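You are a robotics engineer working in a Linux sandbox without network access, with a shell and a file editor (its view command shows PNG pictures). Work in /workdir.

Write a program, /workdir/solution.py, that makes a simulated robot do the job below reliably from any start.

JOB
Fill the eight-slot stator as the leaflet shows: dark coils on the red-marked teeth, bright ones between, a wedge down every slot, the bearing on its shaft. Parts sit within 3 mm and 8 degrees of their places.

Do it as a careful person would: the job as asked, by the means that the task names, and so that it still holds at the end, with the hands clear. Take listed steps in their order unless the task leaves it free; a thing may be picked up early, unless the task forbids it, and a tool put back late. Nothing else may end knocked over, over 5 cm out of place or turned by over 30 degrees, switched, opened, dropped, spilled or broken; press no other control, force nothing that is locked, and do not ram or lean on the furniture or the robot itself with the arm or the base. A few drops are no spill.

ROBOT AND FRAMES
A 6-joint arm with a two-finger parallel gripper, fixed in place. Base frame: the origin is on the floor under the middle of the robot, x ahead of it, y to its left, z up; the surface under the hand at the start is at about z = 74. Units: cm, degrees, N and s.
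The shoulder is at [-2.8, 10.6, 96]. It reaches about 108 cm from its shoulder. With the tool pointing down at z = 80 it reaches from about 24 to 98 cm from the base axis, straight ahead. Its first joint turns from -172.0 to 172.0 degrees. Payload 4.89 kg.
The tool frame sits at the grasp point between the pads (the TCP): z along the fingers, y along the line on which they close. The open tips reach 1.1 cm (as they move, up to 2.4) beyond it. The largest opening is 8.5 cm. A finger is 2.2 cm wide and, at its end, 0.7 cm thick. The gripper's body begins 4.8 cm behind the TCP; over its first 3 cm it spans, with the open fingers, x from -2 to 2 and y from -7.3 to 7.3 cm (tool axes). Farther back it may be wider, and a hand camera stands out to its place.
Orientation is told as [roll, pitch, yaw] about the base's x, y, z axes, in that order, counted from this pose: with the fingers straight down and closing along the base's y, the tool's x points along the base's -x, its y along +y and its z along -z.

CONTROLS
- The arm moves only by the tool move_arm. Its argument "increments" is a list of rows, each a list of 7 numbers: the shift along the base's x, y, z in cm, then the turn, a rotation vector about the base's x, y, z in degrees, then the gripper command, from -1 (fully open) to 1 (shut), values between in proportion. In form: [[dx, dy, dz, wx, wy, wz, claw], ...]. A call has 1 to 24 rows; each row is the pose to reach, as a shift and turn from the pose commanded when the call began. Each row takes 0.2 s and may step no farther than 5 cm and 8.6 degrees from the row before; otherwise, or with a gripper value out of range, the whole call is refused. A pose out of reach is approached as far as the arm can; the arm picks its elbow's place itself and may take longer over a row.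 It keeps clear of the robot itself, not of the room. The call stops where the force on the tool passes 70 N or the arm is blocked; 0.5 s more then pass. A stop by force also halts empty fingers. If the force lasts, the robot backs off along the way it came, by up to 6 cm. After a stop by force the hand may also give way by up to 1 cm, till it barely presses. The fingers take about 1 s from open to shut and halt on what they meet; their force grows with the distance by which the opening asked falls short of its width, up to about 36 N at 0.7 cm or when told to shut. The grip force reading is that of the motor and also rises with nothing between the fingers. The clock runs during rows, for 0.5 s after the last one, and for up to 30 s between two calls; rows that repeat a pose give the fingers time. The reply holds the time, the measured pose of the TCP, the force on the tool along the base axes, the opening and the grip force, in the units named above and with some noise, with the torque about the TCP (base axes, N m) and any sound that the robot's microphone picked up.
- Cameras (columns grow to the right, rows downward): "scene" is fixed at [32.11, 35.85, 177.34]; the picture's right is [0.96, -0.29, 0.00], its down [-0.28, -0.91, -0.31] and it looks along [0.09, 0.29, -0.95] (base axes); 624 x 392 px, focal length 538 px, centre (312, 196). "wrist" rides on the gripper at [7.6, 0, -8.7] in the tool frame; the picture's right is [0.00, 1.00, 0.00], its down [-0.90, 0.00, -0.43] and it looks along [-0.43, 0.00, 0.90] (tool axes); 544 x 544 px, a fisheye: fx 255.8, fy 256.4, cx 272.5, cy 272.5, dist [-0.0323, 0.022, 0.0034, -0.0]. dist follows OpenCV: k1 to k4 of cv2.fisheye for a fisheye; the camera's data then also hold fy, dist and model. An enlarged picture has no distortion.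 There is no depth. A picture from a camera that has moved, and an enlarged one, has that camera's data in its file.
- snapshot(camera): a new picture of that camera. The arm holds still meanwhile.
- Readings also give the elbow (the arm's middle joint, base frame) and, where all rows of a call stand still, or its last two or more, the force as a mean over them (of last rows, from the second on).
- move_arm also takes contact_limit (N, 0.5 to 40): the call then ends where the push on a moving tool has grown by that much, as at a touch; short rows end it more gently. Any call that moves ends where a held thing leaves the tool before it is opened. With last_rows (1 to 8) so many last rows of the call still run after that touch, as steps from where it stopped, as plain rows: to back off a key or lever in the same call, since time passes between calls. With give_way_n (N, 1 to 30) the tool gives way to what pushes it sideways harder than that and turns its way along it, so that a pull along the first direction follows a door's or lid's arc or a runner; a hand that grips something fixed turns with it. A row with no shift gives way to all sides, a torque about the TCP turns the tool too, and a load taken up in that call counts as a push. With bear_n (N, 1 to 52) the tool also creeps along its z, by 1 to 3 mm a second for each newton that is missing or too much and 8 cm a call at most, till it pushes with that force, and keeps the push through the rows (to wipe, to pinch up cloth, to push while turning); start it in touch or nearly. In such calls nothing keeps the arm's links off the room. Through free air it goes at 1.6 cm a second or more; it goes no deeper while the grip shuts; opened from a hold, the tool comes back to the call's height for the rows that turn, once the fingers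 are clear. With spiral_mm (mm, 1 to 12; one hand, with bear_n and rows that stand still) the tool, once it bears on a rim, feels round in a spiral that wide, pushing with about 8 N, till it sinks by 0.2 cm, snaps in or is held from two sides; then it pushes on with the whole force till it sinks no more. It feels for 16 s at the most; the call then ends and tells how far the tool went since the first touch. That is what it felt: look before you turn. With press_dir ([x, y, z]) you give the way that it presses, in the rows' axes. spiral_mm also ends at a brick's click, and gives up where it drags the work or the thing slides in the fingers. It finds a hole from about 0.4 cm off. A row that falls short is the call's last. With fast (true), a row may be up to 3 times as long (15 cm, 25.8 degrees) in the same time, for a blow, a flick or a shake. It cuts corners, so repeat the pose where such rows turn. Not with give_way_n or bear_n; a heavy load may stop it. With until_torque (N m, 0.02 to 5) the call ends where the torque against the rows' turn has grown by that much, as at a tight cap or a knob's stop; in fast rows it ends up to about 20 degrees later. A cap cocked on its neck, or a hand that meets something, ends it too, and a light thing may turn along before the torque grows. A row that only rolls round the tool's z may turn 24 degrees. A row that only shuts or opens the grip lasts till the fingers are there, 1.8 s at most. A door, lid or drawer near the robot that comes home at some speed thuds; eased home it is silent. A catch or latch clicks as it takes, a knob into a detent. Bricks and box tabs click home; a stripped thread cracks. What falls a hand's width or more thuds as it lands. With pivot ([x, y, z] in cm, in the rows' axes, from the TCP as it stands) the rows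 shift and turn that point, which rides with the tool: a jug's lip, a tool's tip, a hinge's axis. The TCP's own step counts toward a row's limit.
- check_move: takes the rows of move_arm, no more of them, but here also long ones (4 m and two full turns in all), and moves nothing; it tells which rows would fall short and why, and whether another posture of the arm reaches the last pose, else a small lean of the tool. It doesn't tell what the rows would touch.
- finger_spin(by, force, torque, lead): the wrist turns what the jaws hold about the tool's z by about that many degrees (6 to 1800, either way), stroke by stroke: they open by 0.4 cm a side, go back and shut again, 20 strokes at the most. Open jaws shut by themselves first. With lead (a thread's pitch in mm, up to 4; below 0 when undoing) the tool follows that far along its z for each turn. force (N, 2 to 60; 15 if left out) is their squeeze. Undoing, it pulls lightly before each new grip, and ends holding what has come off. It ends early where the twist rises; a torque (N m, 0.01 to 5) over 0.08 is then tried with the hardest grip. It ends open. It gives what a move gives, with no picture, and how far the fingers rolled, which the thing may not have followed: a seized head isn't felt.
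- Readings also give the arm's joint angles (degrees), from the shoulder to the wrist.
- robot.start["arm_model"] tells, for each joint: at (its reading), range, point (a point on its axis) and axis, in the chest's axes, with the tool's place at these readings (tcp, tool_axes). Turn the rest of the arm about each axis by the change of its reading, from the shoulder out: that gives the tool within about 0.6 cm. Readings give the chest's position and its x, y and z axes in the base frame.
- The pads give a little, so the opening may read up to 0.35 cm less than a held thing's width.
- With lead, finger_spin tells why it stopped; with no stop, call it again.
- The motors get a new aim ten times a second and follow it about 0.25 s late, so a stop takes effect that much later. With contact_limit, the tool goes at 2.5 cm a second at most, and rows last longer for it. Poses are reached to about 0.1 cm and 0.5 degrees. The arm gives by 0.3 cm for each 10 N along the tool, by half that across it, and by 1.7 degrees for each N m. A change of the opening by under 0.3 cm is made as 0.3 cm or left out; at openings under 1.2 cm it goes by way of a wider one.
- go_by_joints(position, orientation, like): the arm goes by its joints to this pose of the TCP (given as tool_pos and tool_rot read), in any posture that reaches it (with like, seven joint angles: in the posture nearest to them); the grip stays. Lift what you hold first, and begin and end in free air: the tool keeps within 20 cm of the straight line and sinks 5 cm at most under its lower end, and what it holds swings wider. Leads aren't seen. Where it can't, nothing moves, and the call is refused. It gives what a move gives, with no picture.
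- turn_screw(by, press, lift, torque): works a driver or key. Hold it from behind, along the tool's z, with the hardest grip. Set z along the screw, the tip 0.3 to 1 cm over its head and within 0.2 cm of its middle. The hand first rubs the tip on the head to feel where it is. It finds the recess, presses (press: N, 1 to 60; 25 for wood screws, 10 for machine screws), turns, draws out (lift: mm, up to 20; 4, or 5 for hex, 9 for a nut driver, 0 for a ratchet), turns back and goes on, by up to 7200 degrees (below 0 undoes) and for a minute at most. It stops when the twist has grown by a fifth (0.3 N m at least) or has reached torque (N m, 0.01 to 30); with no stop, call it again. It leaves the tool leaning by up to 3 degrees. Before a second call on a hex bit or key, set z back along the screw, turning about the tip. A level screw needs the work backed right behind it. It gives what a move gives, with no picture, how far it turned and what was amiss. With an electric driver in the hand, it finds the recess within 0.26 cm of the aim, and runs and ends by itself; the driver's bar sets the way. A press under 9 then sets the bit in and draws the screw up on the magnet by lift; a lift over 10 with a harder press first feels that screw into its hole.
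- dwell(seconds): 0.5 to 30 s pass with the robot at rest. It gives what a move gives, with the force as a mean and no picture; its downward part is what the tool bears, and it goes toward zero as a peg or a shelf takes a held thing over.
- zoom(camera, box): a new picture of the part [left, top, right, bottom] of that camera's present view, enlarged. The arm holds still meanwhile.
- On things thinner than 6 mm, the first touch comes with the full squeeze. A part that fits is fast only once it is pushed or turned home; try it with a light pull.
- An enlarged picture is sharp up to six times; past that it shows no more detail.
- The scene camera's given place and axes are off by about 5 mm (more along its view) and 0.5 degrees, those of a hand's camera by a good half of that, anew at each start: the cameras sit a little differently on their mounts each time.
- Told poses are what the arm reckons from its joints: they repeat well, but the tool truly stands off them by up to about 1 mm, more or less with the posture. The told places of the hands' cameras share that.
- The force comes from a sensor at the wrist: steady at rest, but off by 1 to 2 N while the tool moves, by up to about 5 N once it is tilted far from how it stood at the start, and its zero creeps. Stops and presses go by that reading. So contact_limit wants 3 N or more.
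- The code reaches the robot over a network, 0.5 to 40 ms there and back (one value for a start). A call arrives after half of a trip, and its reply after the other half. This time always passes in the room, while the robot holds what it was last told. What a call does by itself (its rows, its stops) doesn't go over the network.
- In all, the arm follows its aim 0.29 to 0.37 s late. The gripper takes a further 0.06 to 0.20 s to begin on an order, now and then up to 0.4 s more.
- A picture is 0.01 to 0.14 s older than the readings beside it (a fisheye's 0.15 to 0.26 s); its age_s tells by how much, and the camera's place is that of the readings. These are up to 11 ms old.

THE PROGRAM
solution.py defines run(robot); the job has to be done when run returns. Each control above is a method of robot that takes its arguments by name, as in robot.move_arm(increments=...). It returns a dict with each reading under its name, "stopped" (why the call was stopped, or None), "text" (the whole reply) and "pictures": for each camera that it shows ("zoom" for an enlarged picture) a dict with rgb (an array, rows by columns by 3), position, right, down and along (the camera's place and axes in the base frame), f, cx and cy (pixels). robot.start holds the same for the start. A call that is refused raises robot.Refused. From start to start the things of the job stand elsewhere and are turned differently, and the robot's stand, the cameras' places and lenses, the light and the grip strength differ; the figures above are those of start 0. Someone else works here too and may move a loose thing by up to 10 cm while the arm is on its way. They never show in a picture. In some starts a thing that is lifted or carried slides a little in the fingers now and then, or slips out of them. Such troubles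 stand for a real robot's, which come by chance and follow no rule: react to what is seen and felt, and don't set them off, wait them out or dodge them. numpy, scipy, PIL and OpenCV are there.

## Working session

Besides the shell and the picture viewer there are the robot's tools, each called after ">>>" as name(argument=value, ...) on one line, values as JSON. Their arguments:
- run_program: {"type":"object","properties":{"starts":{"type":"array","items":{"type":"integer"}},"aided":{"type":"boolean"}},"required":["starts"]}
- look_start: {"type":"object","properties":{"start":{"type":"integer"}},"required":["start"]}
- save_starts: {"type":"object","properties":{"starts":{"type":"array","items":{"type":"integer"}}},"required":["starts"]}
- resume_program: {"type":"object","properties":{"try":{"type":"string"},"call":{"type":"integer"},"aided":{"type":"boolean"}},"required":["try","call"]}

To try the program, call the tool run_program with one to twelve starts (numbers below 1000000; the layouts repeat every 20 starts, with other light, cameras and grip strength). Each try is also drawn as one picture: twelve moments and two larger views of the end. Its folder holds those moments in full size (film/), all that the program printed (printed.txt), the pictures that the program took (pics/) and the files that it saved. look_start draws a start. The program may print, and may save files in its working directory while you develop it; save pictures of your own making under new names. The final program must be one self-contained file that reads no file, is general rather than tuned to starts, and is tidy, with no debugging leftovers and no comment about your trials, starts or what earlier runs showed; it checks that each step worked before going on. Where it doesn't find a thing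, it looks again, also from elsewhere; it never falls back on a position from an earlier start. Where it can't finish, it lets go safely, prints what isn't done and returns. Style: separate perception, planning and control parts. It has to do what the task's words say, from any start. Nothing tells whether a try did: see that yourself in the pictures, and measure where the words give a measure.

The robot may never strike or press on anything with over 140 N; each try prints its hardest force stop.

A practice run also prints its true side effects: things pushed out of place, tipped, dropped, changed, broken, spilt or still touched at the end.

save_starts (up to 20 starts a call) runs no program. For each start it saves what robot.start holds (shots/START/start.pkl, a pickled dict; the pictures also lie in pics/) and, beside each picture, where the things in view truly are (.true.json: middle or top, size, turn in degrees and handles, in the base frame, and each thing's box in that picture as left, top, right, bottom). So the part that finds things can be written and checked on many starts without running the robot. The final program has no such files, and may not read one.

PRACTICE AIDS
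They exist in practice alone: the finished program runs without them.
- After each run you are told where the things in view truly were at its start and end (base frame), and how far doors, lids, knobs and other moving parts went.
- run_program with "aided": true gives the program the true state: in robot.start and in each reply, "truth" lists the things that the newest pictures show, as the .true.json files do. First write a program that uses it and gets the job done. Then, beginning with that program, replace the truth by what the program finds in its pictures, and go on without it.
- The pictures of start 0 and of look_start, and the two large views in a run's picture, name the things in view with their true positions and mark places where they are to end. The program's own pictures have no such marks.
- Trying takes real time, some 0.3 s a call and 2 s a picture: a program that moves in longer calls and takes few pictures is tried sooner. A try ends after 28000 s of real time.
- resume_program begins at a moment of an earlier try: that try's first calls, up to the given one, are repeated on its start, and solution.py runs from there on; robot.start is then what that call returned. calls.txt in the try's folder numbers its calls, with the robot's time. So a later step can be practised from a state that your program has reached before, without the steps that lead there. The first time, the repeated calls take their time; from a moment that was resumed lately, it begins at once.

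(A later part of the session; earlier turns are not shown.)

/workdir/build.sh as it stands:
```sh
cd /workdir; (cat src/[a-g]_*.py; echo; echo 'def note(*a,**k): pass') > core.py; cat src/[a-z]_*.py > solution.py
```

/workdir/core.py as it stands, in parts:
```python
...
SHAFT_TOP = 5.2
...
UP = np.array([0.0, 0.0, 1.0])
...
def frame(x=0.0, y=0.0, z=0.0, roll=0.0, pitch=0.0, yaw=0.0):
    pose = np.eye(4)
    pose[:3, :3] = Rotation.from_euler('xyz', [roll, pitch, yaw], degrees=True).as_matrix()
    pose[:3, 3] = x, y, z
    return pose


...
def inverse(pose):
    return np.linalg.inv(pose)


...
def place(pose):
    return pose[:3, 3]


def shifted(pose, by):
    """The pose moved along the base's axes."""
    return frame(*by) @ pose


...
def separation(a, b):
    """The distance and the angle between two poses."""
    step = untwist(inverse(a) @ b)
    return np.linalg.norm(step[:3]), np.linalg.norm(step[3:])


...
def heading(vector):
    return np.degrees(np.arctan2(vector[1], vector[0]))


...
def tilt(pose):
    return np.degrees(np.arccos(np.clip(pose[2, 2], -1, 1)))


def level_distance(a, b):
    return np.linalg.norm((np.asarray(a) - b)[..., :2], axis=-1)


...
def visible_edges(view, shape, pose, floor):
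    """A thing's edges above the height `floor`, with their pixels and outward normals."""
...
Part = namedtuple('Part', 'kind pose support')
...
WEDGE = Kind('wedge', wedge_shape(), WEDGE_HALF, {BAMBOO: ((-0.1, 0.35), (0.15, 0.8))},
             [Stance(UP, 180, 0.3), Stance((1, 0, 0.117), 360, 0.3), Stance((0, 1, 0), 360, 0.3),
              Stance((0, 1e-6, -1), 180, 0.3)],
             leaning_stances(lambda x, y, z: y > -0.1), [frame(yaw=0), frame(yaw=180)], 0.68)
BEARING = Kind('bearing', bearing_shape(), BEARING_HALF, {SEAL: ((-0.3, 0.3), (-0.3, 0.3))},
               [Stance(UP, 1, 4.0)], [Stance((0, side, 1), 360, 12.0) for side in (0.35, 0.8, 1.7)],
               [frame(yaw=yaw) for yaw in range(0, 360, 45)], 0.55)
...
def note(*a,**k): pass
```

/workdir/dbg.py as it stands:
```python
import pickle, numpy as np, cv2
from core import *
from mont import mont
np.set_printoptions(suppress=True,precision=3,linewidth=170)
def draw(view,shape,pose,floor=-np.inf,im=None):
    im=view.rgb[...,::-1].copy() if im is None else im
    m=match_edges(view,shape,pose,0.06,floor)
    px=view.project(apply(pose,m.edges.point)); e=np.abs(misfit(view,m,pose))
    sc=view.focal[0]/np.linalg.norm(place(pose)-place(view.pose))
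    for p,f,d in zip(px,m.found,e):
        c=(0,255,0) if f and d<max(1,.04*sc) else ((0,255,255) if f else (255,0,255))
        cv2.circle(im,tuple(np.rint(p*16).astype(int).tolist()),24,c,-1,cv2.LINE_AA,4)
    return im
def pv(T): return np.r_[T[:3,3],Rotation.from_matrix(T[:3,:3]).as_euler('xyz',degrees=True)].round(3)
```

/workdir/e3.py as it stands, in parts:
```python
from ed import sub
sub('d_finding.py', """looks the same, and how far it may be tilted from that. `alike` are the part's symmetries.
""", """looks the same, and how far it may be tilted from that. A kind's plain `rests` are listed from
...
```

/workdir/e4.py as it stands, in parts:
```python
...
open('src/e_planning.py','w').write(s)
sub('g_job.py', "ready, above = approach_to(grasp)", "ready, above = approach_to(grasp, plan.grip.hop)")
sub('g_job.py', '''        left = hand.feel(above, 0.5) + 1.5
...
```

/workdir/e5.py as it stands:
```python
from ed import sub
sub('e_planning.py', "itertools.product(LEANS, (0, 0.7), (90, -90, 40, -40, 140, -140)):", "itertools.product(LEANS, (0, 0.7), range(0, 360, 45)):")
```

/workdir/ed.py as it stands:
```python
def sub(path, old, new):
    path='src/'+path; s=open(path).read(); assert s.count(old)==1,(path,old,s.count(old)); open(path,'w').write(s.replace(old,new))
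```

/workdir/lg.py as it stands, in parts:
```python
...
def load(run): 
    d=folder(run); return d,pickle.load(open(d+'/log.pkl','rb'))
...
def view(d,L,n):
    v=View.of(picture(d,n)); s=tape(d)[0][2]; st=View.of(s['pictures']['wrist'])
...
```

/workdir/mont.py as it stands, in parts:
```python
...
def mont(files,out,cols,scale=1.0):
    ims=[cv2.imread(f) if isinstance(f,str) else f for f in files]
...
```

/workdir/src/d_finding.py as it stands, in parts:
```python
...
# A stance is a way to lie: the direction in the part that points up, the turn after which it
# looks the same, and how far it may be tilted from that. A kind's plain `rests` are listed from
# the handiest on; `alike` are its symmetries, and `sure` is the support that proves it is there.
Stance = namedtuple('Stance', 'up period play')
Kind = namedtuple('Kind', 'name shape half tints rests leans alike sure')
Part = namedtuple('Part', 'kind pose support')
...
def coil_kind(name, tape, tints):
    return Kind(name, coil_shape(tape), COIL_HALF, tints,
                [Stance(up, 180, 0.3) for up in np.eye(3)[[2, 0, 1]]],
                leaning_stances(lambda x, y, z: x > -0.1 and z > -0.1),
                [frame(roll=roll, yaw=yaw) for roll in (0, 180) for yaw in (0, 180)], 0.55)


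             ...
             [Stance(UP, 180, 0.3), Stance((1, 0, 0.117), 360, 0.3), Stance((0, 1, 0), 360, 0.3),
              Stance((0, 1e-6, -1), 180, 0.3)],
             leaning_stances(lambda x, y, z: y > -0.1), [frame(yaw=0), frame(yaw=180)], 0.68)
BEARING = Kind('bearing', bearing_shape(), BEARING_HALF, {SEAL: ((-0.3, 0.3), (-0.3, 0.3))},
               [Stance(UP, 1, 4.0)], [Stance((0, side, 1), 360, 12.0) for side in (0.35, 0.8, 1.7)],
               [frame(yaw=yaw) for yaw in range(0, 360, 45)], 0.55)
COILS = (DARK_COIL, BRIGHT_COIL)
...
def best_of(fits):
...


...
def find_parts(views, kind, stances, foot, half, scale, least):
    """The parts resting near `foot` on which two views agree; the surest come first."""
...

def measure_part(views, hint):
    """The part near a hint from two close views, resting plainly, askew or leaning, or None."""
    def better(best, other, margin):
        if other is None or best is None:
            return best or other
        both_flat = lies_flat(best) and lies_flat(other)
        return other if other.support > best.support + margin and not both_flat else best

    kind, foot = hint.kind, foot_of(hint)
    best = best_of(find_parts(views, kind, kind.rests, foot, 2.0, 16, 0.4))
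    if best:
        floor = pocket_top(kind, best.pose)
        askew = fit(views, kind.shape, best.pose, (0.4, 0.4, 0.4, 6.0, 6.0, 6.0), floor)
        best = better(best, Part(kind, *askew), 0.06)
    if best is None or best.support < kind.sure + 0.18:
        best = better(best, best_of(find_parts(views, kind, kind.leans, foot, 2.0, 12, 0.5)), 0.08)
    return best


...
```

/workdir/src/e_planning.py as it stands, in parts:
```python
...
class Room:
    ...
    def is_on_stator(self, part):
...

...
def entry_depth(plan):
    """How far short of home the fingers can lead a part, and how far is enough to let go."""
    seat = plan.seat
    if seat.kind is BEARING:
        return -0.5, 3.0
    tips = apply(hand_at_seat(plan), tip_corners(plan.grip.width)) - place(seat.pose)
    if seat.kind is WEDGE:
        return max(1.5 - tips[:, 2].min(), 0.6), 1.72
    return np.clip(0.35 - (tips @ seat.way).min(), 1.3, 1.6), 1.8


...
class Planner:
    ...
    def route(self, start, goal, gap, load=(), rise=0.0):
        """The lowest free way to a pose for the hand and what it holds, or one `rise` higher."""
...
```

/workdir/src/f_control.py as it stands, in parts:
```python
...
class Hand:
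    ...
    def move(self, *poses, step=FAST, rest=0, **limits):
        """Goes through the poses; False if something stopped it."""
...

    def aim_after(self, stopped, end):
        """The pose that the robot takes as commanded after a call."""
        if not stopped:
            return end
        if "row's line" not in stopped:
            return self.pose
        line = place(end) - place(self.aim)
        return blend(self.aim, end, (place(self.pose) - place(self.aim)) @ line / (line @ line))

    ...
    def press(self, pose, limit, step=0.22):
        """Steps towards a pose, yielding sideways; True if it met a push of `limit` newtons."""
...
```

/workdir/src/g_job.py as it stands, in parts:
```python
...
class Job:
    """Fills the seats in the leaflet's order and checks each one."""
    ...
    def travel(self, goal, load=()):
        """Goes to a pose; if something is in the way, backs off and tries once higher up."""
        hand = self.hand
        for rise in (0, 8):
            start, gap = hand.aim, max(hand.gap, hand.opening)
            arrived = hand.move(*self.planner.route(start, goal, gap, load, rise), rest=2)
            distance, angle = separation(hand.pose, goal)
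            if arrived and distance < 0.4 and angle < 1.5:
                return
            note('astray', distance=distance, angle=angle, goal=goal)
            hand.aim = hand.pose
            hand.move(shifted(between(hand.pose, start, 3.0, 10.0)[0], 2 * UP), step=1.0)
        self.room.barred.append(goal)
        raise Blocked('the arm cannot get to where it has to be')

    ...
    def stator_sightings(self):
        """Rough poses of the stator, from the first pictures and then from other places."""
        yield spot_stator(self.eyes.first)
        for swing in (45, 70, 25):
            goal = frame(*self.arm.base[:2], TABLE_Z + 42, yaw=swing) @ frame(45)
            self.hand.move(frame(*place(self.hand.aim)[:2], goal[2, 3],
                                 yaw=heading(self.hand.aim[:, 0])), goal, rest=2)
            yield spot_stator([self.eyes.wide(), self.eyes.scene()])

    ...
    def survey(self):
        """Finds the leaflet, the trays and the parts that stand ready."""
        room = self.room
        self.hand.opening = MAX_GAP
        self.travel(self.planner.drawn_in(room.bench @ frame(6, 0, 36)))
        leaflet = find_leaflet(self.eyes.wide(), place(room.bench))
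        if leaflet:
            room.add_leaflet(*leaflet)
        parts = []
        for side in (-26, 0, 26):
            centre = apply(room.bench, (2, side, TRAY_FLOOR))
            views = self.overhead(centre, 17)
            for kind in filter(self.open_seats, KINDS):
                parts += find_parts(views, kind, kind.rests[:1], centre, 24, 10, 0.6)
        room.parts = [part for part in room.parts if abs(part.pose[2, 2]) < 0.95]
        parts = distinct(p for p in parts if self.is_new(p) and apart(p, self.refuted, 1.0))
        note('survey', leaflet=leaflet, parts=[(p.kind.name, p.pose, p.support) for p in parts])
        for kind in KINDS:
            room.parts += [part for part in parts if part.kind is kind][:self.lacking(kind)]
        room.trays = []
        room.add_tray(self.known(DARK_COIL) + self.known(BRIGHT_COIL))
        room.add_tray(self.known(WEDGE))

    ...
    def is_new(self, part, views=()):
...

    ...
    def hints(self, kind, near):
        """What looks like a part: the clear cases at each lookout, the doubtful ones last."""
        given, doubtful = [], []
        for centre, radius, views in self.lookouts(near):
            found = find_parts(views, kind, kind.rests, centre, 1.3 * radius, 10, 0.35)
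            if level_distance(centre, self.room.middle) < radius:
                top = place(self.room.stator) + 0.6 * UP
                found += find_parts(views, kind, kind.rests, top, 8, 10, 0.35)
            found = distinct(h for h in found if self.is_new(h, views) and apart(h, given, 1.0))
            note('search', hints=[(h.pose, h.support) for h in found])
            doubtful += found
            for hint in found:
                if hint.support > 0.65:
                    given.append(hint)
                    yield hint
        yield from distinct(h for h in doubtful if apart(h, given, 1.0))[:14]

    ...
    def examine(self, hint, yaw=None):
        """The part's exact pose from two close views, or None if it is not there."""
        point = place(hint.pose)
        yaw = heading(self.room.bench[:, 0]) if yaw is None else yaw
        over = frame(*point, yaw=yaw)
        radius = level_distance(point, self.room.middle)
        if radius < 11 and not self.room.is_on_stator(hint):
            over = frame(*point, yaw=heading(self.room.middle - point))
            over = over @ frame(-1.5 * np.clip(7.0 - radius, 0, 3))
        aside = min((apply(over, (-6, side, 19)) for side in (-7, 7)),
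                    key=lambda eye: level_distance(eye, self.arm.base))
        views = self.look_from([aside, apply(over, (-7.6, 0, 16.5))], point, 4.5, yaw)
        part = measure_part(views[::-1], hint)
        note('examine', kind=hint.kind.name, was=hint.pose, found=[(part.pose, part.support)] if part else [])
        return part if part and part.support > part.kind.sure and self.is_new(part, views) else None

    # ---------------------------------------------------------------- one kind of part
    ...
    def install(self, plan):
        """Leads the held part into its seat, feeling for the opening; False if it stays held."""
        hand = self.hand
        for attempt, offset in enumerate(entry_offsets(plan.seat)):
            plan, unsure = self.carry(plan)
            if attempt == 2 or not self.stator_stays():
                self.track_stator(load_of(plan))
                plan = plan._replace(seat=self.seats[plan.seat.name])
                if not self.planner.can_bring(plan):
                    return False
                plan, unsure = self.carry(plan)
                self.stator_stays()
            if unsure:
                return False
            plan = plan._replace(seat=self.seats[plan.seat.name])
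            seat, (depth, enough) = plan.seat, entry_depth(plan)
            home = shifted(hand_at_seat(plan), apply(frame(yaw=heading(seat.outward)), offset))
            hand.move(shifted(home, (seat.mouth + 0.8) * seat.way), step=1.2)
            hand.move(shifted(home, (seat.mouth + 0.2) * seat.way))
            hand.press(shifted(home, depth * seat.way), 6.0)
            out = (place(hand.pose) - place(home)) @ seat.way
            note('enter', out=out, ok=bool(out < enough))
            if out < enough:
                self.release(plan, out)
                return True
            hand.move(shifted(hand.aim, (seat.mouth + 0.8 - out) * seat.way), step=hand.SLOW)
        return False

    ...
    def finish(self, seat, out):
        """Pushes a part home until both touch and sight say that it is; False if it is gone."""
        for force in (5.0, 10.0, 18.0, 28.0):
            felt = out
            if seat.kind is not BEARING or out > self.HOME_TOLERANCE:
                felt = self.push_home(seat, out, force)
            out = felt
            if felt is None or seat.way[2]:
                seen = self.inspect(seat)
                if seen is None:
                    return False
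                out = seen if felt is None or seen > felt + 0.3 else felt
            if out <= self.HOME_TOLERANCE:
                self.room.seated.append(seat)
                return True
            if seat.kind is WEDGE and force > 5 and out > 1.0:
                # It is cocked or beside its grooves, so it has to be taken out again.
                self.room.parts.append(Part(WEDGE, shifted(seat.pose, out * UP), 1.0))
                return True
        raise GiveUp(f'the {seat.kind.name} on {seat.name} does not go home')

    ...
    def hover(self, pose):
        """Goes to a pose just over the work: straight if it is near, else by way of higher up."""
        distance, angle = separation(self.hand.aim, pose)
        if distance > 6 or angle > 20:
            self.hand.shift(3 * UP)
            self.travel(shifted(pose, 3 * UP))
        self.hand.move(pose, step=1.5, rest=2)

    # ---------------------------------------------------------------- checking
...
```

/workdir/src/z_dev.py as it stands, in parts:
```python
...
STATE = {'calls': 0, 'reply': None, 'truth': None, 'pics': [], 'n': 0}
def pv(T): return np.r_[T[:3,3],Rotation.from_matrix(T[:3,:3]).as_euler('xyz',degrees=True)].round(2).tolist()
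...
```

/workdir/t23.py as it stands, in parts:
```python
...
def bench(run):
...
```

```bash
cd /workdir; cp -r src bak/src_v5; python3 - <<'EOF'
from ed import sub
# closing the loop on the measured pose
sub('f_control.py','''    def aim_after(self, stopped, end):''','''    def reach(self, *poses, step=FAST):
        """Comes to rest in free air; later moves make up for what it then stands off the aim."""
        arrived = self.move(*poses, step=step, rest=2)
        self.aim = self.pose
        return arrived

    def aim_after(self, stopped, end):''')
sub('g_job.py','''            arrived = hand.move(*self.planner.route(start, goal, gap, load, rise), rest=2)
            distance, angle = separation(hand.pose, goal)
            if arrived and distance < 0.4 and angle < 1.5:
                return
            note('astray', distance=distance, angle=angle, goal=goal)
            hand.aim = hand.pose
''','''            arrived = hand.reach(*self.planner.route(start, goal, gap, load, rise))
            distance, angle = separation(hand.pose, goal)
            if arrived and distance < 0.6 and angle < 2.0:
                return
            note('astray', distance=distance, angle=angle, goal=goal)
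''')
sub('g_job.py','''            self.hand.move(frame(*place(self.hand.aim)[:2], goal[2, 3],
                                 yaw=heading(self.hand.aim[:, 0])), goal, rest=2)''','''            self.hand.reach(frame(*place(self.hand.aim)[:2], goal[2, 3],
                                  yaw=heading(self.hand.aim[:, 0])), goal)''')
sub('g_job.py','''            hand.move(shifted(home, (seat.mouth + 0.8) * seat.way), step=1.2)
            hand.move(shifted(home, (seat.mouth + 0.2) * seat.way))
            hand.press(shifted(home, depth * seat.way), 6.0)
            out = (place(hand.pose) - place(home)) @ seat.way
            note('enter', out=out, ok=bool(out < enough))
            if out < enough:''','''            hand.reach(shifted(home, (seat.mouth + 0.8) * seat.way), step=1.2)
            hand.move(shifted(home, (seat.mouth + 0.2) * seat.way))
            stuck = hand.press(shifted(home, depth * seat.way), 6.0)
            out = (place(hand.pose) - place(home)) @ seat.way
            note('enter', out=out, ok=bool(out < enough or not stuck))
            if out < enough or not stuck:''')
sub('g_job.py','''        self.hand.move(pose, step=1.5, rest=2)
''','''        self.hand.reach(pose, step=1.5)
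''')
sub('e_planning.py','''    """How far short of home the fingers can lead a part, and how far is enough to let go."""''','''    """How far short of home the fingers can lead a part, and within what it has surely entered."""''')
sub('e_planning.py','0.6), 1.72','0.6), 1.55')
# known parts must not outvote the one that is looked for
sub('d_finding.py','''def measure_part(views, hint):
    """The part near a hint from two close views, resting plainly, askew or leaning, or None."""
''','''def measure_part(views, hint, wanted):
    """The wanted part near a hint from two close views, lying plainly, askew or leaning."""
    def best_in(stances, scale, least):
        return best_of(filter(wanted, find_parts(views, kind, stances, foot, 2.0, scale, least)))

''')
sub('d_finding.py','''    best = best_of(find_parts(views, kind, kind.rests, foot, 2.0, 16, 0.4))''','''    best = best_in(kind.rests + kind.jams, 16, 0.4)''')
sub('d_finding.py','''best_of(find_parts(views, kind, kind.leans, foot, 2.0, 12, 0.5)), 0.08)''','''best_in(kind.leans, 12, 0.5), 0.08)''')
sub('d_finding.py','''# looks the same, and how far it may be tilted from that. A kind's plain `rests` are listed from
# the handiest on; `alike` are its symmetries, and `sure` is the support that proves it is there.
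''','''# looks the same, and how far it may be tilted from that. A kind's plain `rests` are listed from
# the handiest on, `jams` are how it sticks askew in a pocket and `leans` are all other stances.
# `alike` are its symmetries, and `sure` is the support that proves it is there.
''')
sub('d_finding.py',"'name shape half tints rests leans alike sure'","'name shape half tints rests jams leans alike sure'")
sub('d_finding.py','''[Stance(up, 180, 0.3) for up in np.eye(3)[[2, 0, 1]]],
''','''[Stance(up, 180, 0.3) for up in np.eye(3)[[2, 0, 1]]], [],
''')
sub('d_finding.py','''              Stance((0, 1e-6, -1), 180, 0.3)],
''','''              Stance((0, 1e-6, -1), 180, 0.3)], [Stance((0.4, 0, 0.92), 360, 6.0)],
''')
sub('d_finding.py','''               [Stance(UP, 1, 4.0)], [Stance((0, side, 1), 360, 12.0) for side in (0.35, 0.8, 1.7)],
''','''               [Stance(UP, 1, 4.0)], [Stance((0, 0.3, 1), 360, 8.0)],
               [Stance((0, side, 1), 360, 12.0) for side in (0.8, 1.7)],
''')
sub('g_job.py','''            found = find_parts(views, kind, kind.rests, centre, 1.3 * radius, 10, 0.35)
            if level_distance(centre, self.room.middle) < radius:
                top = place(self.room.stator) + 0.6 * UP
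                found += find_parts(views, kind, kind.rests, top, 8, 10, 0.35)
''','''            levels = [(centre, 1.3 * radius)]
            if level_distance(centre, self.room.middle) < radius:
                levels += [(place(self.room.stator) + height * UP, half)
                           for height, half in ((0.6, 8), (SHAFT_TOP - 1.0, 2))]
            found = [hint for foot, half in levels for hint in
                     find_parts(views, kind, kind.rests + kind.jams, foot, half, 10, 0.35)]
''')
sub('g_job.py','''        part = measure_part(views[::-1], hint)
''','''        part = measure_part(views[::-1], hint, lambda found: self.is_new(found, views))
''')
sub('g_job.py','''        return part if part and part.support > part.kind.sure and self.is_new(part, views) else None
''','''        # On the stator, some of a part is hidden among the coils.
        sure = part and part.support > part.kind.sure - 0.1 * self.room.is_on_stator(part)
        return part if sure else None
''')
sub('g_job.py','if abs(part.pose[2, 2]) < 0.95]','if part.pose[2, 2] < 0.95]')
EOF
sh build.sh; cat t27.py; cat t16.py | head -30
python3 - <<'EOF'
from t23 import *
run='022_start1'; d,L=load(run); B=bench(run)
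for e in L:
    if 1310<e['call']<1420 and e['tag'] in('seating','search','examine','lost'): print(e['call'],e['tag'],e['pics'],e.get('s'),pv(e['off']) if 'off' in e else '')
EOF
```

```text
from t23 import *
from multiprocessing import Pool
import time
def job(a):
    run,i=a; d,L=load(run); e=L[i]; B=bench(run); pics=e['pics'][-2:]
    views=[view(d,L,n) for n in pics][::-1]; t=time.time()
    p=measure_part(views,Part(WEDGE,e['was'],1))
    old=e['found'][0][1] if e['found'] else 0
    if p is None: return f"{run[9:]} {e['call']} old {old:.2f} None"
    tr=[np.linalg.norm(np.array(x['centre'])-place(p.pose)) for x in e['truth'] if 'wedge' in x['name']]
    q=B@p.pose
    return f"{run[9:]} {e['call']} old {old:.2f} new {p.support:.2f} at {place(q).round(1).tolist()} up {q[2,:3].round(2).tolist()} e{min(tr+[9]):.1f} {time.time()-t:.0f}s"
jobs=[]
for s in (1,3,9,13,16):
    run=f'021_start{s}'; d,L=load(run); seen=[]
    for i,e in enumerate(L):
        if e['tag']=='examine' and e['kind']=='wedge':
            q=bench(run)@e['was']
            if abs(q[2,3]-2.8)<0.5 and q[1,3]<-14 and abs(q[2,2])>0.97: continue
            if any(np.linalg.norm(place(q)-x)<0.7 for x in seen): continue
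            if not e['found'] or e['found'][0][1]<0.5: continue
            seen.append(place(q)); jobs.append((run,i))
print(len(jobs))
with Pool(2) as P:
    R=[]
    for r in P.imap(job,jobs): R.append(r); print(r,file=open("t27.out","a"))
print(sum('None' in r for r in R),'None; of which old>0.55:',[r for r in R if 'None' in r and float(r.split()[3])>0.55])
for r in R:
    if 'None' not in r: print(r)
from lg import *
import collections
def world(run,upto=None):
    d,L=load(run); s=tape(run)[0][2]
    e=[e for e in L if e['tag']=='stator'][-1]; S=e['pose']
    arm=Arm(s); out=arm.bearing_of(S)
    bench=frame(*(place(S)-STATOR_HEIGHT*UP),yaw=out+(heading(S[:,0])-out+45)%90-45)
    room=Room(S,bench); sv=[e for e in L if e['tag']=='survey'][0]
    if sv['leaflet']: room.add_leaflet(*sv['leaflet'])
    K={k.name:k for k in KINDS}
    parts=[Part(K[n],p,s_) for n,p,s_ in sv['parts']]
    room.add_tray([p for p in parts if 'coil' in p.kind.name]); room.add_tray([p for p in parts if p.kind is WEDGE])
    return Planner(arm,room,place(e['mount'])),parts,L
if __name__=='__main__':
    P,parts,L=world('020_start13'); room=P.room
    room.parts=[p for p in parts if 'coil' not in p.kind.name]
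    e=[e for e in L if e['tag']=='examine' and e['call']==459][0]
    part=Part(BRIGHT_COIL,e['found'][0][0],1)
    print(pv(inverse(room.bench)@part.pose), pv(inverse(room.bench)@room.leaflet[0].pose))
    for g in grips_on(part):
        ready,above=approach_to(g.pose); gap=g.width+SPARE
        ps=g.pose,above,ready
        if g.axis==1 or abs(tilt(g.pose))<1: print(g.axis,pv(inverse(room.bench)@g.pose).round(0),[round(room.clearance(p,gap),2) for p in ps],[P.arm.links(p) is not None for p in ps],P.reaches(g.pose))
1319 lost [] None 
1324 seating [1322, 1324] 0.31289833639783343 [ 0.13  -0.034  2.886 -0.125 -0.166 -0.   ]
1328 seating [1326, 1328] 0.3404332138173639 [-0.208 -0.133  3.225  0.364 -0.514  0.004]
1332 search [1330, 1332] None 
1336 search [1334, 1336] None 
1340 search [1338, 1340] None 
1344 search [1342, 1344] None 
1348 search [1346, 1348] None 
1352 search [1350, 1352] None 
1356 search [1354, 1356] None 
1360 search [1358, 1360] None 
1364 search [1362, 1364] None 
1368 search [1366, 1368] None 
1372 search [1370, 1372] None 
1376 search [1374, 1376] None 
1380 search [1378, 1380] None 
1384 search [1382, 1384] None 
1388 search [1386, 1388] None 
1392 search [1390, 1392] None 
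1396 search [1394, 1396] None 
1400 search [1398, 1400] None 
1404 search [1402, 1404] None 
```

```bash
cd /workdir; cat > t34.py <<'EOF'
from t23 import *
import time
run='022_start1'; d,L=load(run); S=[e for e in L if e['tag']=='stator'][-1]['pose']
for e in L:
    if e['tag']=='stays' and e['seen']>0.35: S=S@e['off']
    if e['tag']=='refit' and e['off'] is not None and e['s']>0.35: S=S@e['off']
k=BEARING; hint=None
for a,b in((1330,1332),(1334,1336)):
    views=[view(d,L,a),view(d,L,b)]; t=time.time()
    f=find_parts(views,k,k.rests+k.jams,place(S)+4.2*UP,2,10,0.35)
    print([(pv(inverse(S)@p.pose),round(tilt(p.pose)),round(p.support,2)) for p in f],time.time()-t); hint=hint or (f and f[0])
for a,b in((1322,1324),(1326,1328)):
    views=[view(d,L,a),view(d,L,b)]
    p=measure_part(views,hint or Part(k,shifted(S,5*UP),1),bool); print(p and (pv(inverse(S)@p.pose),round(tilt(p.pose)),round(p.support,2)))
    if p:
        ims=[]
        for v in views:
            im=v.rgb[...,::-1].copy(); ed,px,nm=visible_edges(v,k.shape,p.pose,-np.inf)
            for x,y in px: cv2.circle(im,(int(x),int(y)),1,(0,255,0),-1)
            ims.append(im)
        mont(ims,'pics/a.png',2)
EOF
python3 t34.py
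```

```text
[(array([ -0.164,  -0.14 ,   5.112,   9.227,  -6.557, -49.331]), 11, np.float64(0.69))] 0.20222735404968262
[(array([ -0.145,  -0.18 ,   5.133,   5.069,  -7.374, -49.171]), 9, np.float64(0.67))] 0.15877103805541992
(array([ -0.14 ,  -0.194,   5.245,  21.409,  -6.02 , -40.82 ]), 22, np.float64(1.0))
(array([ -0.217,  -0.173,   5.172,  21.024,  -3.296, -49.569]), 21, np.float64(1.0))
```

```bash
cd /workdir; for r in 020_start12 020_start18 020_start5 020_start7 022_start13 022_start16 022_start6 022_start9; do python3 rep2.py $r be | tail -n +2 | cut -c1-140; done; python3 - <<'EOF'
from lg import *
d,L=load('022_start13')
for e in L:
    if 1318<e['call']<1400 and e['tag'] in('press','enter','felt','seating','held'): print(e['call'],e['tag'],{k:(round(v,2) if isinstance(v,float) else v) for k,v in e.items() if k in('against','aside','left','out','s','met','slid')},pv(e['off']) if 'off' in e and e['seat']=='the shaft' else '')
EOF
```

```text
716 be(13.0 -11.3 1.7 up009) 1.00 e9.0 >theshaft a1 l1/2 g3.43 in-0.1

755 be(13.9 -14.7 1.7 up009) 1.00 e9.0 >theshaft a1 l1/1 g3.31 slid in-0.2

789 be(15.0 -12.5 1.6 up009) 1.00 e9.0 >theshaft a1 l0/1 g3.47 in3.7 in-0.2

928 be(14.8 -6.5 0.5 up009) 1.00 e9.0 >theshaft a1 l1/1 MISS1.2
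937 be(14.7 -6.5 0.5 up009) 1.00 e9.0 >theshaft a1 l1/1 g3.38 in3.7 in-0.1

1300 be(15.1 -12.4 1.7 up009) 0.84 e9.0 >theshaft a1 l2/3 g3.31 F LOST1307 s0 s1
1320 be(9.9 -10.7 0.5 up009) 1.00 e9.0
1324 be(9.8 -10.7 0.6 up009) 0.74 e9.0 >theshaft a1 l3/4 g3.45 in2.9 f3.0

1466 be(-0.8 -8.8 0.3 up009) 1.00 e9.0 >theshaft a1 l8/9 g3.31 in-0.1

1489 be(10.8 -13.1 1.2 up408) 1.00 e9.0 >theshaft a1 l16/11 MISS0.5
1498 be(10.7 -13.0 1.2 up408) 1.00 e9.0 NOPLAN ROOM DRAG s1 s1
1516 be(12.2 -9.2 1.4 up158) 1.00 e9.0
1521 be(12.2 -9.1 1.2 up058) 1.00 e9.0 >theshaft a1 l19/17 g3.37 LOST1528 s1
1538 be(15.7 -6.9 0.5 up009) 1.00 e9.0
1542 be(15.8 -6.9 0.5 up009) 1.00 e9.0 >theshaft a1 l0/2 MISS1.1
1551 be(15.8 -6.9 0.5 up009) 1.00 e9.0 >theshaft a1 l16/15 MISS0.4 ROOM DRAG s1
1570 be(13.2 -2.5 0.5 up009) 1.00 e9.0
1574 be(13.2 -2.5 0.5 up009) 1.00 e9.0 >theshaft a1 l1/2 g3.49 in-0.1

1655 be(9.1 -6.0 0.5 up009) 1.00 e9.0 >theshaft a1 l1/2 g3.44 in-0.1
1332 held {'slid': False} 
1343 press {'against': np.float64(7.5), 'aside': np.float64(0.0), 'left': np.float64(3.45)} 
1343 enter {'out': np.float64(2.95)} 
1348 felt {'out': np.float64(2.97), 'met': False} 
1354 seating {'s': np.float64(0.85)} [-0.013  0.025 -0.006 -0.549  1.701 -0.023]
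1358 seating {'s': np.float64(0.99)} 
1358 seating {'s': np.float64(0.93)} 
1358 seating {'s': np.float64(0.88)} [-0.012 -0.017 -0.104  0.544 -0.006  0.001]
1358 seating {'s': np.float64(0.91)} 
1358 seating {'s': np.float64(0.85)} 
1358 seating {'s': np.float64(0.78)} 
1358 seating {'s': np.float64(0.8)} 
1358 seating {'s': np.float64(0.83)} 
1358 seating {'s': np.float64(0.76)} 
```

```bash
cd /workdir; python3 - <<'EOF'
from ed import sub
sub('g_job.py','''            if seat.kind is WEDGE and force > 5 and out > 1.0:
                # It is cocked or beside its grooves, so it has to be taken out again.
                self.room.parts.append(Part(WEDGE, shifted(seat.pose, out * UP), 1.0))
''','''            if seat.way[2] and force > 5 and out > 1.0:
                # It is cocked or beside its grooves, so it has to be taken out again.
                self.room.parts.append(Part(seat.kind, shifted(seat.pose, out * UP), 1.0))
''')
EOF
cat >> hook_drop.py <<'EOF'
_travel = Job.travel
def travel(self, *a, **k):
    if STATE['calls'] > 2400: raise RuntimeError('call cap')
    return _travel(self, *a, **k)
Job.travel = travel
EOF
rm -f hook.py resume.json; sh build.sh; python3 -c "import solution"
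```

```text
(no output)
```

>>> run_program(starts=[2,11,14,17,4,8,10,15], aided=true)

```text
start 2: the program ran to its end; ended at 1093 s after 820 calls; force stops 0; side effects: none; picture: runs/023_start2/film.png
truly, at the start (base frame, cm): dark running coil middle [20.2, 88.0, 77.4], turned 45.0 degrees; broad bamboo wedge middle [53.4, 54.8, 76.8], turned 45.0 degrees; bright starting coil middle [25.1, 93.0, 77.4], turned 45.0 degrees; broad bamboo wedge middle [56.9, 51.3, 76.8], turned 45.0 degrees; dark running coil middle [28.6, 89.4, 77.4], turned 45.0 degrees; broad bamboo wedge middle [60.5, 47.7, 76.8], turned 45.0 degrees; bright starting coil middle [23.7, 84.5, 77.4], turned 45.0 degrees; broad bamboo wedge middle [64.0, 44.2, 76.8], turned 45.0 degrees; dark running coil middle [27.2, 81.0, 77.4], turned 45.0 degrees; broad bamboo wedge middle [58.3, 59.7, 76.8], turned 45.0 degrees; bright starting coil middle [32.2, 85.9, 77.4], turned 45.0 degrees; broad bamboo wedge middle [61.9, 56.2, 76.8], turned 45.0 degrees; dark running coil middle [35.7, 82.4, 77.4], turned 45.0 degrees; broad bamboo wedge middle [65.4, 52.7, 76.8], turned 45.0 degrees; bright starting coil middle [30.8, 77.4, 77.4], turned 45.0 degrees; broad bamboo wedge middle [68.9, 49.1, 76.8], turned 45.0 degrees
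truly, at the end (base frame, cm): dark running coil middle [40.0, 70.1, 82.1], turned -43.0 degrees; broad bamboo wedge middle [48.1, 69.4, 82.8], turned 25.0 degrees; bright starting coil middle [38.9, 67.0, 82.1], turned 2.0 degrees; broad bamboo wedge middle [45.0, 72.3, 82.8], turned 69.0 degrees; dark running coil middle [46.2, 64.3, 82.1], turned 137.0 degrees; broad bamboo wedge middle [40.9, 72.1, 82.8], turned 114.0 degrees; bright starting coil middle [43.4, 63.0, 82.1], turned 92.0 degrees; broad bamboo wedge middle [48.3, 65.2, 82.8], turned -20.0 degrees; dark running coil middle [46.0, 70.2, 82.1], turned 47.0 degrees; broad bamboo wedge middle [38.0, 69.1, 82.8], turned -20.0 degrees; bright starting coil middle [47.3, 67.3, 82.1], turned 2.0 degrees; broad bamboo wedge middle [38.2, 65.0, 82.8], turned 24.0 degrees; dark running coil middle [40.3, 64.1, 82.1], turned 47.0 degrees; broad bamboo wedge middle [41.3, 62.1, 82.8], turned 70.0 degrees; bright starting coil middle [42.9, 71.4, 82.1], turned 92.0 degrees; broad bamboo wedge middle [45.4, 62.2, 82.8], turned 115.0 degrees
The stator is filled.
real 1351 []

start 11: the program ran to its end; ended at 1052 s after 817 calls; force stops 0; side effects: none; picture: runs/023_start11/film.png
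truly, at the start (base frame, cm): dark running coil middle [56.5, 53.0, 77.4], turned 0.0 degrees; broad bamboo wedge middle [56.5, 6.0, 76.8], turned 0.0 degrees; bright starting coil middle [63.5, 53.0, 77.4], turned 0.0 degrees; broad bamboo wedge middle [56.5, 1.0, 76.8], turned 0.0 degrees; dark running coil middle [63.5, 48.0, 77.4], turned 0.0 degrees; broad bamboo wedge middle [56.5, -4.0, 76.8], turned 0.0 degrees; bright starting coil middle [56.5, 48.0, 77.4], turned 0.0 degrees; broad bamboo wedge middle [56.5, -9.0, 76.8], turned 0.0 degrees; dark running coil middle [56.5, 43.0, 77.4], turned 0.0 degrees; broad bamboo wedge middle [63.5, 6.0, 76.8], turned 0.0 degrees; bright starting coil middle [63.5, 43.0, 77.4], turned 0.0 degrees; broad bamboo wedge middle [63.5, 1.0, 76.8], turned 0.0 degrees; dark running coil middle [63.5, 38.0, 77.4], turned 0.0 degrees; broad bamboo wedge middle [63.5, -4.0, 76.8], turned 0.0 degrees; bright starting coil middle [56.5, 38.0, 77.4], turned 0.0 degrees; broad bamboo wedge middle [63.5, -9.0, 76.8], turned 0.0 degrees
truly, at the end (base frame, cm): dark running coil middle [58.0, 26.3, 82.1], turned -90.0 degrees; broad bamboo wedge middle [60.0, 27.1, 82.8], turned -112.0 degrees; bright starting coil middle [55.1, 19.0, 82.1], turned 45.0 degrees; broad bamboo wedge middle [63.0, 24.2, 82.8], turned 23.0 degrees; dark running coil middle [58.1, 17.9, 82.1], turned -90.0 degrees; broad bamboo wedge middle [63.0, 20.0, 82.8], turned -22.0 degrees; bright starting coil middle [60.9, 19.1, 82.1], turned -45.0 degrees; broad bamboo wedge middle [60.1, 17.0, 82.8], turned 113.0 degrees; dark running coil middle [62.2, 22.2, 82.1], turned 0.0 degrees; broad bamboo wedge middle [55.8, 27.1, 82.8], turned -67.0 degrees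; bright starting coil middle [55.0, 25.1, 82.1], turned -45.0 degrees; broad bamboo wedge middle [52.9, 24.1, 82.8], turned -22.0 degrees; dark running coil middle [53.8, 22.0, 82.1], turned 0.0 degrees; broad bamboo wedge middle [53.0, 19.9, 82.8], turned 23.0 degrees; bright starting coil middle [60.9, 25.0, 82.1], turned 45.0 degrees; broad bamboo wedge middle [55.9, 17.0, 82.8], turned 68.0 degrees
The stator is filled.
real 1335 [(484, 'held')]

start 14: the program ran to its end; ended at 1008 s after 798 calls; force stops 0; side effects: none; picture: runs/023_start14/film.png
truly, at the start (base frame, cm): dark running coil middle [23.7, 77.4, 77.4], turned 45.0 degrees; broad bamboo wedge middle [56.9, 44.2, 76.8], turned 45.0 degrees; bright starting coil middle [28.6, 82.4, 77.4], turned 45.0 degrees; broad bamboo wedge middle [60.5, 40.7, 76.8], turned 45.0 degrees; dark running coil middle [32.2, 78.8, 77.4], turned 45.0 degrees; broad bamboo wedge middle [64.0, 37.1, 76.8], turned 45.0 degrees; bright starting coil middle [27.2, 73.9, 77.4], turned 45.0 degrees; broad bamboo wedge middle [67.5, 33.6, 76.8], turned 45.0 degrees; dark running coil middle [30.8, 70.4, 77.4], turned 45.0 degrees; broad bamboo wedge middle [61.9, 49.1, 76.8], turned 45.0 degrees; bright starting coil middle [35.7, 75.3, 77.4], turned 45.0 degrees; broad bamboo wedge middle [65.4, 45.6, 76.8], turned 45.0 degrees; dark running coil middle [39.2, 71.8, 77.4], turned 45.0 degrees; broad bamboo wedge middle [68.9, 42.1, 76.8], turned 45.0 degrees; bright starting coil middle [34.3, 66.8, 77.4], turned 45.0 degrees; broad bamboo wedge middle [72.5, 38.5, 76.8], turned 45.0 degrees
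truly, at the end (base frame, cm): dark running coil middle [43.6, 59.5, 82.1], turned -43.0 degrees; broad bamboo wedge middle [48.7, 61.7, 82.8], turned 69.0 degrees; bright starting coil middle [46.8, 52.4, 82.1], turned 92.0 degrees; broad bamboo wedge middle [51.6, 58.9, 82.8], turned 24.0 degrees; dark running coil middle [49.8, 53.8, 82.1], turned -43.0 degrees; broad bamboo wedge middle [44.5, 61.6, 82.8], turned 115.0 degrees; bright starting coil middle [50.9, 56.8, 82.1], turned 2.0 degrees; broad bamboo wedge middle [51.8, 54.7, 82.8], turned -21.0 degrees; dark running coil middle [49.6, 59.6, 82.1], turned 47.0 degrees; broad bamboo wedge middle [41.7, 54.4, 82.8], turned 25.0 degrees; bright starting coil middle [42.5, 56.5, 82.1], turned 2.0 degrees; broad bamboo wedge middle [44.8, 51.6, 82.8], turned 69.0 degrees; dark running coil middle [43.8, 53.5, 82.1], turned 47.0 degrees; broad bamboo wedge middle [41.6, 58.6, 82.8], turned 159.0 degrees; bright starting coil middle [46.6, 60.8, 82.1], turned 92.0 degrees; broad bamboo wedge middle [48.9, 51.6, 82.8], turned 114.0 degrees
The stator is filled.
real 1266 []

start 17: the program ran to its end; ended at 1257 s after 890 calls; force stops 0; side effects: none; picture: runs/023_start17/film.png
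truly, at the start (base frame, cm): dark running coil middle [27.2, 81.0, 77.4], turned 45.0 degrees; broad bamboo wedge middle [60.5, 47.7, 76.8], turned 45.0 degrees; bright starting coil middle [32.2, 85.9, 77.4], turned 45.0 degrees; broad bamboo wedge middle [64.0, 44.2, 76.8], turned 45.0 degrees; dark running coil middle [35.7, 82.4, 77.4], turned 45.0 degrees; broad bamboo wedge middle [67.5, 40.7, 76.8], turned 45.0 degrees; bright starting coil middle [30.8, 77.4, 77.4], turned 45.0 degrees; broad bamboo wedge middle [71.1, 37.1, 76.8], turned 45.0 degrees; dark running coil middle [34.3, 73.9, 77.4], turned 45.0 degrees; broad bamboo wedge middle [65.4, 52.7, 76.8], turned 45.0 degrees; bright starting coil middle [39.2, 78.8, 77.4], turned 45.0 degrees; broad bamboo wedge middle [68.9, 49.1, 76.8], turned 45.0 degrees; dark running coil middle [42.8, 75.3, 77.4], turned 45.0 degrees; broad bamboo wedge middle [72.5, 45.6, 76.8], turned 45.0 degrees; bright starting coil middle [37.8, 70.4, 77.4], turned 45.0 degrees; broad bamboo wedge middle [76.0, 42.1, 76.8], turned 45.0 degrees
truly, at the end (base frame, cm): dark running coil middle [47.4, 57.0, 82.1], turned 48.0 degrees; broad bamboo wedge middle [52.0, 65.3, 82.8], turned 71.0 degrees; bright starting coil middle [50.5, 56.0, 82.1], turned 93.0 degrees; broad bamboo wedge middle [55.1, 62.6, 82.8], turned 26.0 degrees; dark running coil middle [53.4, 57.4, 82.1], turned 138.0 degrees; broad bamboo wedge middle [45.0, 62.0, 82.8], turned -19.0 degrees; bright starting coil middle [54.4, 60.3, 82.1], turned 3.0 degrees; broad bamboo wedge middle [52.6, 55.3, 82.8], turned 116.0 degrees; dark running coil middle [53.1, 63.3, 82.1], turned 48.0 degrees; broad bamboo wedge middle [47.8, 65.1, 82.8],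 turned 116.0 degrees; bright starting coil middle [46.0, 59.8, 82.1], turned 3.0 degrees; broad bamboo wedge middle [55.3, 58.4, 82.8], turned -19.0 degrees; dark running coil middle [47.1, 63.0, 82.1], turned -42.0 degrees; broad bamboo wedge middle [48.4, 55.0, 82.8], turned 71.0 degrees; bright starting coil middle [50.1, 64.3, 82.1], turned 93.0 degrees; broad bamboo wedge middle [45.3, 57.8, 82.8], turned 26.0 degrees
The stator is filled.
real 1635 [(129, 'held'), (307, 'held'), (350, 'held'), (724, 'lost')]

start 4: the program ran to its end; ended at 2024 s after 1136 calls; force stops 0; side effects: none; picture: runs/023_start4/film.png
truly, at the start (base frame, cm): dark running coil middle [13.1, 73.9, 77.4], turned 45.0 degrees; broad bamboo wedge middle [46.3, 40.7, 76.8], turned 45.0 degrees; bright starting coil middle [18.0, 78.8, 77.4], turned 45.0 degrees; broad bamboo wedge middle [49.9, 37.1, 76.8], turned 45.0 degrees; dark running coil middle [21.6, 75.3, 77.4], turned 45.0 degrees; broad bamboo wedge middle [53.4, 33.6, 76.8], turned 45.0 degrees; bright starting coil middle [16.6, 70.4, 77.4], turned 45.0 degrees; broad bamboo wedge middle [56.9, 30.1, 76.8], turned 45.0 degrees; dark running coil middle [20.2, 66.8, 77.4], turned 45.0 degrees; broad bamboo wedge middle [51.3, 45.6, 76.8], turned 45.0 degrees; bright starting coil middle [25.1, 71.8, 77.4], turned 45.0 degrees; broad bamboo wedge middle [54.8, 42.1, 76.8], turned 45.0 degrees; dark running coil middle [28.6, 68.2, 77.4], turned 45.0 degrees; broad bamboo wedge middle [58.3, 38.5, 76.8], turned 45.0 degrees; bright starting coil middle [23.7, 63.3, 77.4], turned 45.0 degrees; broad bamboo wedge middle [61.9, 35.0, 76.8], turned 45.0 degrees
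truly, at the end (base frame, cm): dark running coil middle [33.0, 56.1, 82.1], turned -44.0 degrees; broad bamboo wedge middle [38.1, 58.1, 82.8], turned 67.0 degrees; bright starting coil middle [36.0, 48.8, 82.1], turned 86.0 degrees; broad bamboo wedge middle [41.1, 55.1, 82.8], turned 21.0 degrees; dark running coil middle [39.1, 50.0, 82.1], turned -44.0 degrees; broad bamboo wedge middle [34.0, 58.1, 82.8], turned 112.0 degrees; bright starting coil middle [40.3, 53.0, 82.1], turned -2.0 degrees; broad bamboo wedge middle [41.1, 51.2, 84.0], turned 158.0 degrees; dark running coil middle [39.1, 56.1, 82.1], turned 45.0 degrees; broad bamboo wedge middle [31.0, 51.0, 82.8], turned 22.0 degrees; bright starting coil middle [31.7, 53.1, 82.1], turned -1.0 degrees; broad bamboo wedge middle [34.0, 48.1, 82.8], turned 67.0 degrees; dark running coil middle [33.0, 50.0, 82.1], turned 46.0 degrees; broad bamboo wedge middle [27.7, 38.3, 75.8], turned 150.0 degrees; bright starting coil middle [36.1, 57.4, 82.1], turned 90.0 degrees; broad bamboo wedge middle [31.0, 55.1, 82.8], turned 157.0 degrees
Stopped: a wedge would not go to its place
Not done: wedge on slot 6, bearing on the shaft
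real 2385 [(527, 'held'), (722, 'lost'), (737, 'astray'), (739, 'astray'), (798, 'held'), (846, 'held'), (934, 'held'), (993, 'lost'), (1128, 'held')]

start 8: the program ran to its end; ended at 1022 s after 793 calls; force stops 0; side effects: none; picture: runs/023_start8/film.png
truly, at the start (base frame, cm): dark running coil middle [20.2, 81.0, 77.4], turned 45.0 degrees; broad bamboo wedge middle [53.4, 47.7, 76.8], turned 45.0 degrees; bright starting coil middle [25.1, 85.9, 77.4], turned 45.0 degrees; broad bamboo wedge middle [56.9, 44.2, 76.8], turned 45.0 degrees; dark running coil middle [28.6, 82.4, 77.4], turned 45.0 degrees; broad bamboo wedge middle [60.5, 40.7, 76.8], turned 45.0 degrees; bright starting coil middle [23.7, 77.4, 77.4], turned 45.0 degrees; broad bamboo wedge middle [64.0, 37.1, 76.8], turned 45.0 degrees; dark running coil middle [27.2, 73.9, 77.4], turned 45.0 degrees; broad bamboo wedge middle [58.3, 52.7, 76.8], turned 45.0 degrees; bright starting coil middle [32.2, 78.8, 77.4], turned 45.0 degrees; broad bamboo wedge middle [61.9, 49.1, 76.8], turned 45.0 degrees; dark running coil middle [35.7, 75.3, 77.4], turned 45.0 degrees; broad bamboo wedge middle [65.4, 45.6, 76.8], turned 45.0 degrees; bright starting coil middle [30.8, 70.4, 77.4], turned 45.0 degrees; broad bamboo wedge middle [68.9, 42.1, 76.8], turned 45.0 degrees
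truly, at the end (base frame, cm): dark running coil middle [40.0, 63.0, 82.1], turned -43.0 degrees; broad bamboo wedge middle [45.1, 65.3, 82.8], turned 69.0 degrees; bright starting coil middle [43.3, 55.9, 82.1], turned 92.0 degrees; broad bamboo wedge middle [48.1, 62.3, 82.8], turned 24.0 degrees; dark running coil middle [46.2, 57.3, 82.1], turned -43.0 degrees; broad bamboo wedge middle [40.9, 65.1, 82.8], turned 115.0 degrees; bright starting coil middle [47.3, 60.3, 82.1], turned 2.0 degrees; broad bamboo wedge middle [48.2, 58.2, 82.8], turned -21.0 degrees; dark running coil middle [46.0, 63.2, 82.1], turned 47.0 degrees; broad bamboo wedge middle [38.2, 57.9, 82.8], turned 24.0 degrees; bright starting coil middle [38.9, 60.0, 82.1], turned 2.0 degrees; broad bamboo wedge middle [41.2, 55.1, 82.8], turned 69.0 degrees; dark running coil middle [40.3, 57.0, 82.1], turned 47.0 degrees; broad bamboo wedge middle [38.0, 62.1, 82.8], turned 159.0 degrees; bright starting coil middle [43.1, 64.3, 82.1], turned 92.0 degrees; broad bamboo wedge middle [45.4, 55.2, 82.8], turned 115.0 degrees
The stator is filled.
real 1265 []

start 10: the program ran to its end; ended at 1060 s after 792 calls; force stops 0; side effects: none; picture: runs/023_start10/film.png
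truly, at the start (base frame, cm): dark running coil middle [20.2, 73.9, 77.4], turned 45.0 degrees; broad bamboo wedge middle [53.4, 40.7, 76.8], turned 45.0 degrees; bright starting coil middle [25.1, 78.8, 77.4], turned 45.0 degrees; broad bamboo wedge middle [56.9, 37.1, 76.8], turned 45.0 degrees; dark running coil middle [28.6, 75.3, 77.4], turned 45.0 degrees; broad bamboo wedge middle [60.5, 33.6, 76.8], turned 45.0 degrees; bright starting coil middle [23.7, 70.4, 77.4], turned 45.0 degrees; broad bamboo wedge middle [64.0, 30.1, 76.8], turned 45.0 degrees; dark running coil middle [27.2, 66.8, 77.4], turned 45.0 degrees; broad bamboo wedge middle [58.3, 45.6, 76.8], turned 45.0 degrees; bright starting coil middle [32.2, 71.8, 77.4], turned 45.0 degrees; broad bamboo wedge middle [61.9, 42.1, 76.8], turned 45.0 degrees; dark running coil middle [35.7, 68.2, 77.4], turned 45.0 degrees; broad bamboo wedge middle [65.4, 38.5, 76.8], turned 45.0 degrees; bright starting coil middle [30.8, 63.3, 77.4], turned 45.0 degrees; broad bamboo wedge middle [68.9, 35.0, 76.8], turned 45.0 degrees
truly, at the end (base frame, cm): dark running coil middle [40.1, 56.0, 82.1], turned -43.0 degrees; broad bamboo wedge middle [45.0, 58.2, 82.8], turned 69.0 degrees; bright starting coil middle [43.3, 48.8, 82.1], turned 92.0 degrees; broad bamboo wedge middle [48.1, 55.3, 82.8], turned 24.0 degrees; dark running coil middle [46.2, 50.2, 82.1], turned -43.0 degrees; broad bamboo wedge middle [40.9, 58.0, 82.8], turned 114.0 degrees; bright starting coil middle [47.3, 53.2, 82.1], turned 2.0 degrees; broad bamboo wedge middle [48.2, 51.1, 82.8], turned -21.0 degrees; dark running coil middle [46.0, 56.1, 82.1], turned 47.0 degrees; broad bamboo wedge middle [41.2, 48.0, 82.8],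 turned 69.0 degrees; bright starting coil middle [38.9, 52.8, 82.1], turned 2.0 degrees; broad bamboo wedge middle [38.2, 50.8, 82.8], turned 25.0 degrees; dark running coil middle [40.3, 49.9, 82.1], turned 47.0 degrees; broad bamboo wedge middle [38.1, 55.0, 82.8], turned 159.0 degrees; bright starting coil middle [43.0, 57.2, 82.1], turned 92.0 degrees; broad bamboo wedge middle [45.4, 48.0, 82.8], turned 114.0 degrees
The stator is filled.
real 1348 [(127, 'held')]

start 15: the program ran to its end; ended at 1007 s after 799 calls; force stops 0; side effects: none; picture: runs/023_start15/film.png
truly, at the start (base frame, cm): dark running coil middle [6.0, 81.0, 77.4], turned 45.0 degrees; broad bamboo wedge middle [39.2, 47.7, 76.8], turned 45.0 degrees; bright starting coil middle [11.0, 85.9, 77.4], turned 45.0 degrees; broad bamboo wedge middle [42.8, 44.2, 76.8], turned 45.0 degrees; dark running coil middle [14.5, 82.4, 77.4], turned 45.0 degrees; broad bamboo wedge middle [46.3, 40.7, 76.8], turned 45.0 degrees; bright starting coil middle [9.5, 77.4, 77.4], turned 45.0 degrees; broad bamboo wedge middle [49.9, 37.1, 76.8], turned 45.0 degrees; dark running coil middle [13.1, 73.9, 77.4], turned 45.0 degrees; broad bamboo wedge middle [44.2, 52.7, 76.8], turned 45.0 degrees; bright starting coil middle [18.0, 78.8, 77.4], turned 45.0 degrees; broad bamboo wedge middle [47.7, 49.1, 76.8], turned 45.0 degrees; dark running coil middle [21.6, 75.3, 77.4], turned 45.0 degrees; broad bamboo wedge middle [51.3, 45.6, 76.8], turned 45.0 degrees; bright starting coil middle [16.6, 70.4, 77.4], turned 45.0 degrees; broad bamboo wedge middle [54.8, 42.1, 76.8], turned 45.0 degrees
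truly, at the end (base frame, cm): dark running coil middle [26.1, 63.1, 82.1], turned -45.0 degrees; broad bamboo wedge middle [34.0, 58.0, 82.8], turned -23.0 degrees; bright starting coil middle [29.0, 55.9, 82.1], turned 90.0 degrees; broad bamboo wedge middle [26.9, 65.2, 82.8], turned 112.0 degrees; dark running coil middle [32.0, 57.1, 82.1], turned -45.0 degrees; broad bamboo wedge middle [31.2, 65.1, 82.8], turned 66.0 degrees; bright starting coil middle [33.2, 60.1, 82.1], turned 0.0 degrees; broad bamboo wedge middle [34.1, 62.2, 82.8], turned 22.0 degrees; dark running coil middle [32.0, 63.0, 82.1], turned 45.0 degrees; broad bamboo wedge middle [31.1, 55.0, 82.8], turned 112.0 degrees; bright starting coil middle [24.8, 60.1, 82.1], turned 0.0 degrees; broad bamboo wedge middle [23.9, 62.3, 82.8], turned -23.0 degrees; dark running coil middle [26.0, 57.2, 82.1], turned 45.0 degrees; broad bamboo wedge middle [24.0, 58.0, 82.8], turned 22.0 degrees; bright starting coil middle [29.0, 64.3, 82.1], turned 90.0 degrees; broad bamboo wedge middle [26.9, 55.1, 82.8], turned 67.0 degrees
The stator is filled.
real 1252 []
```

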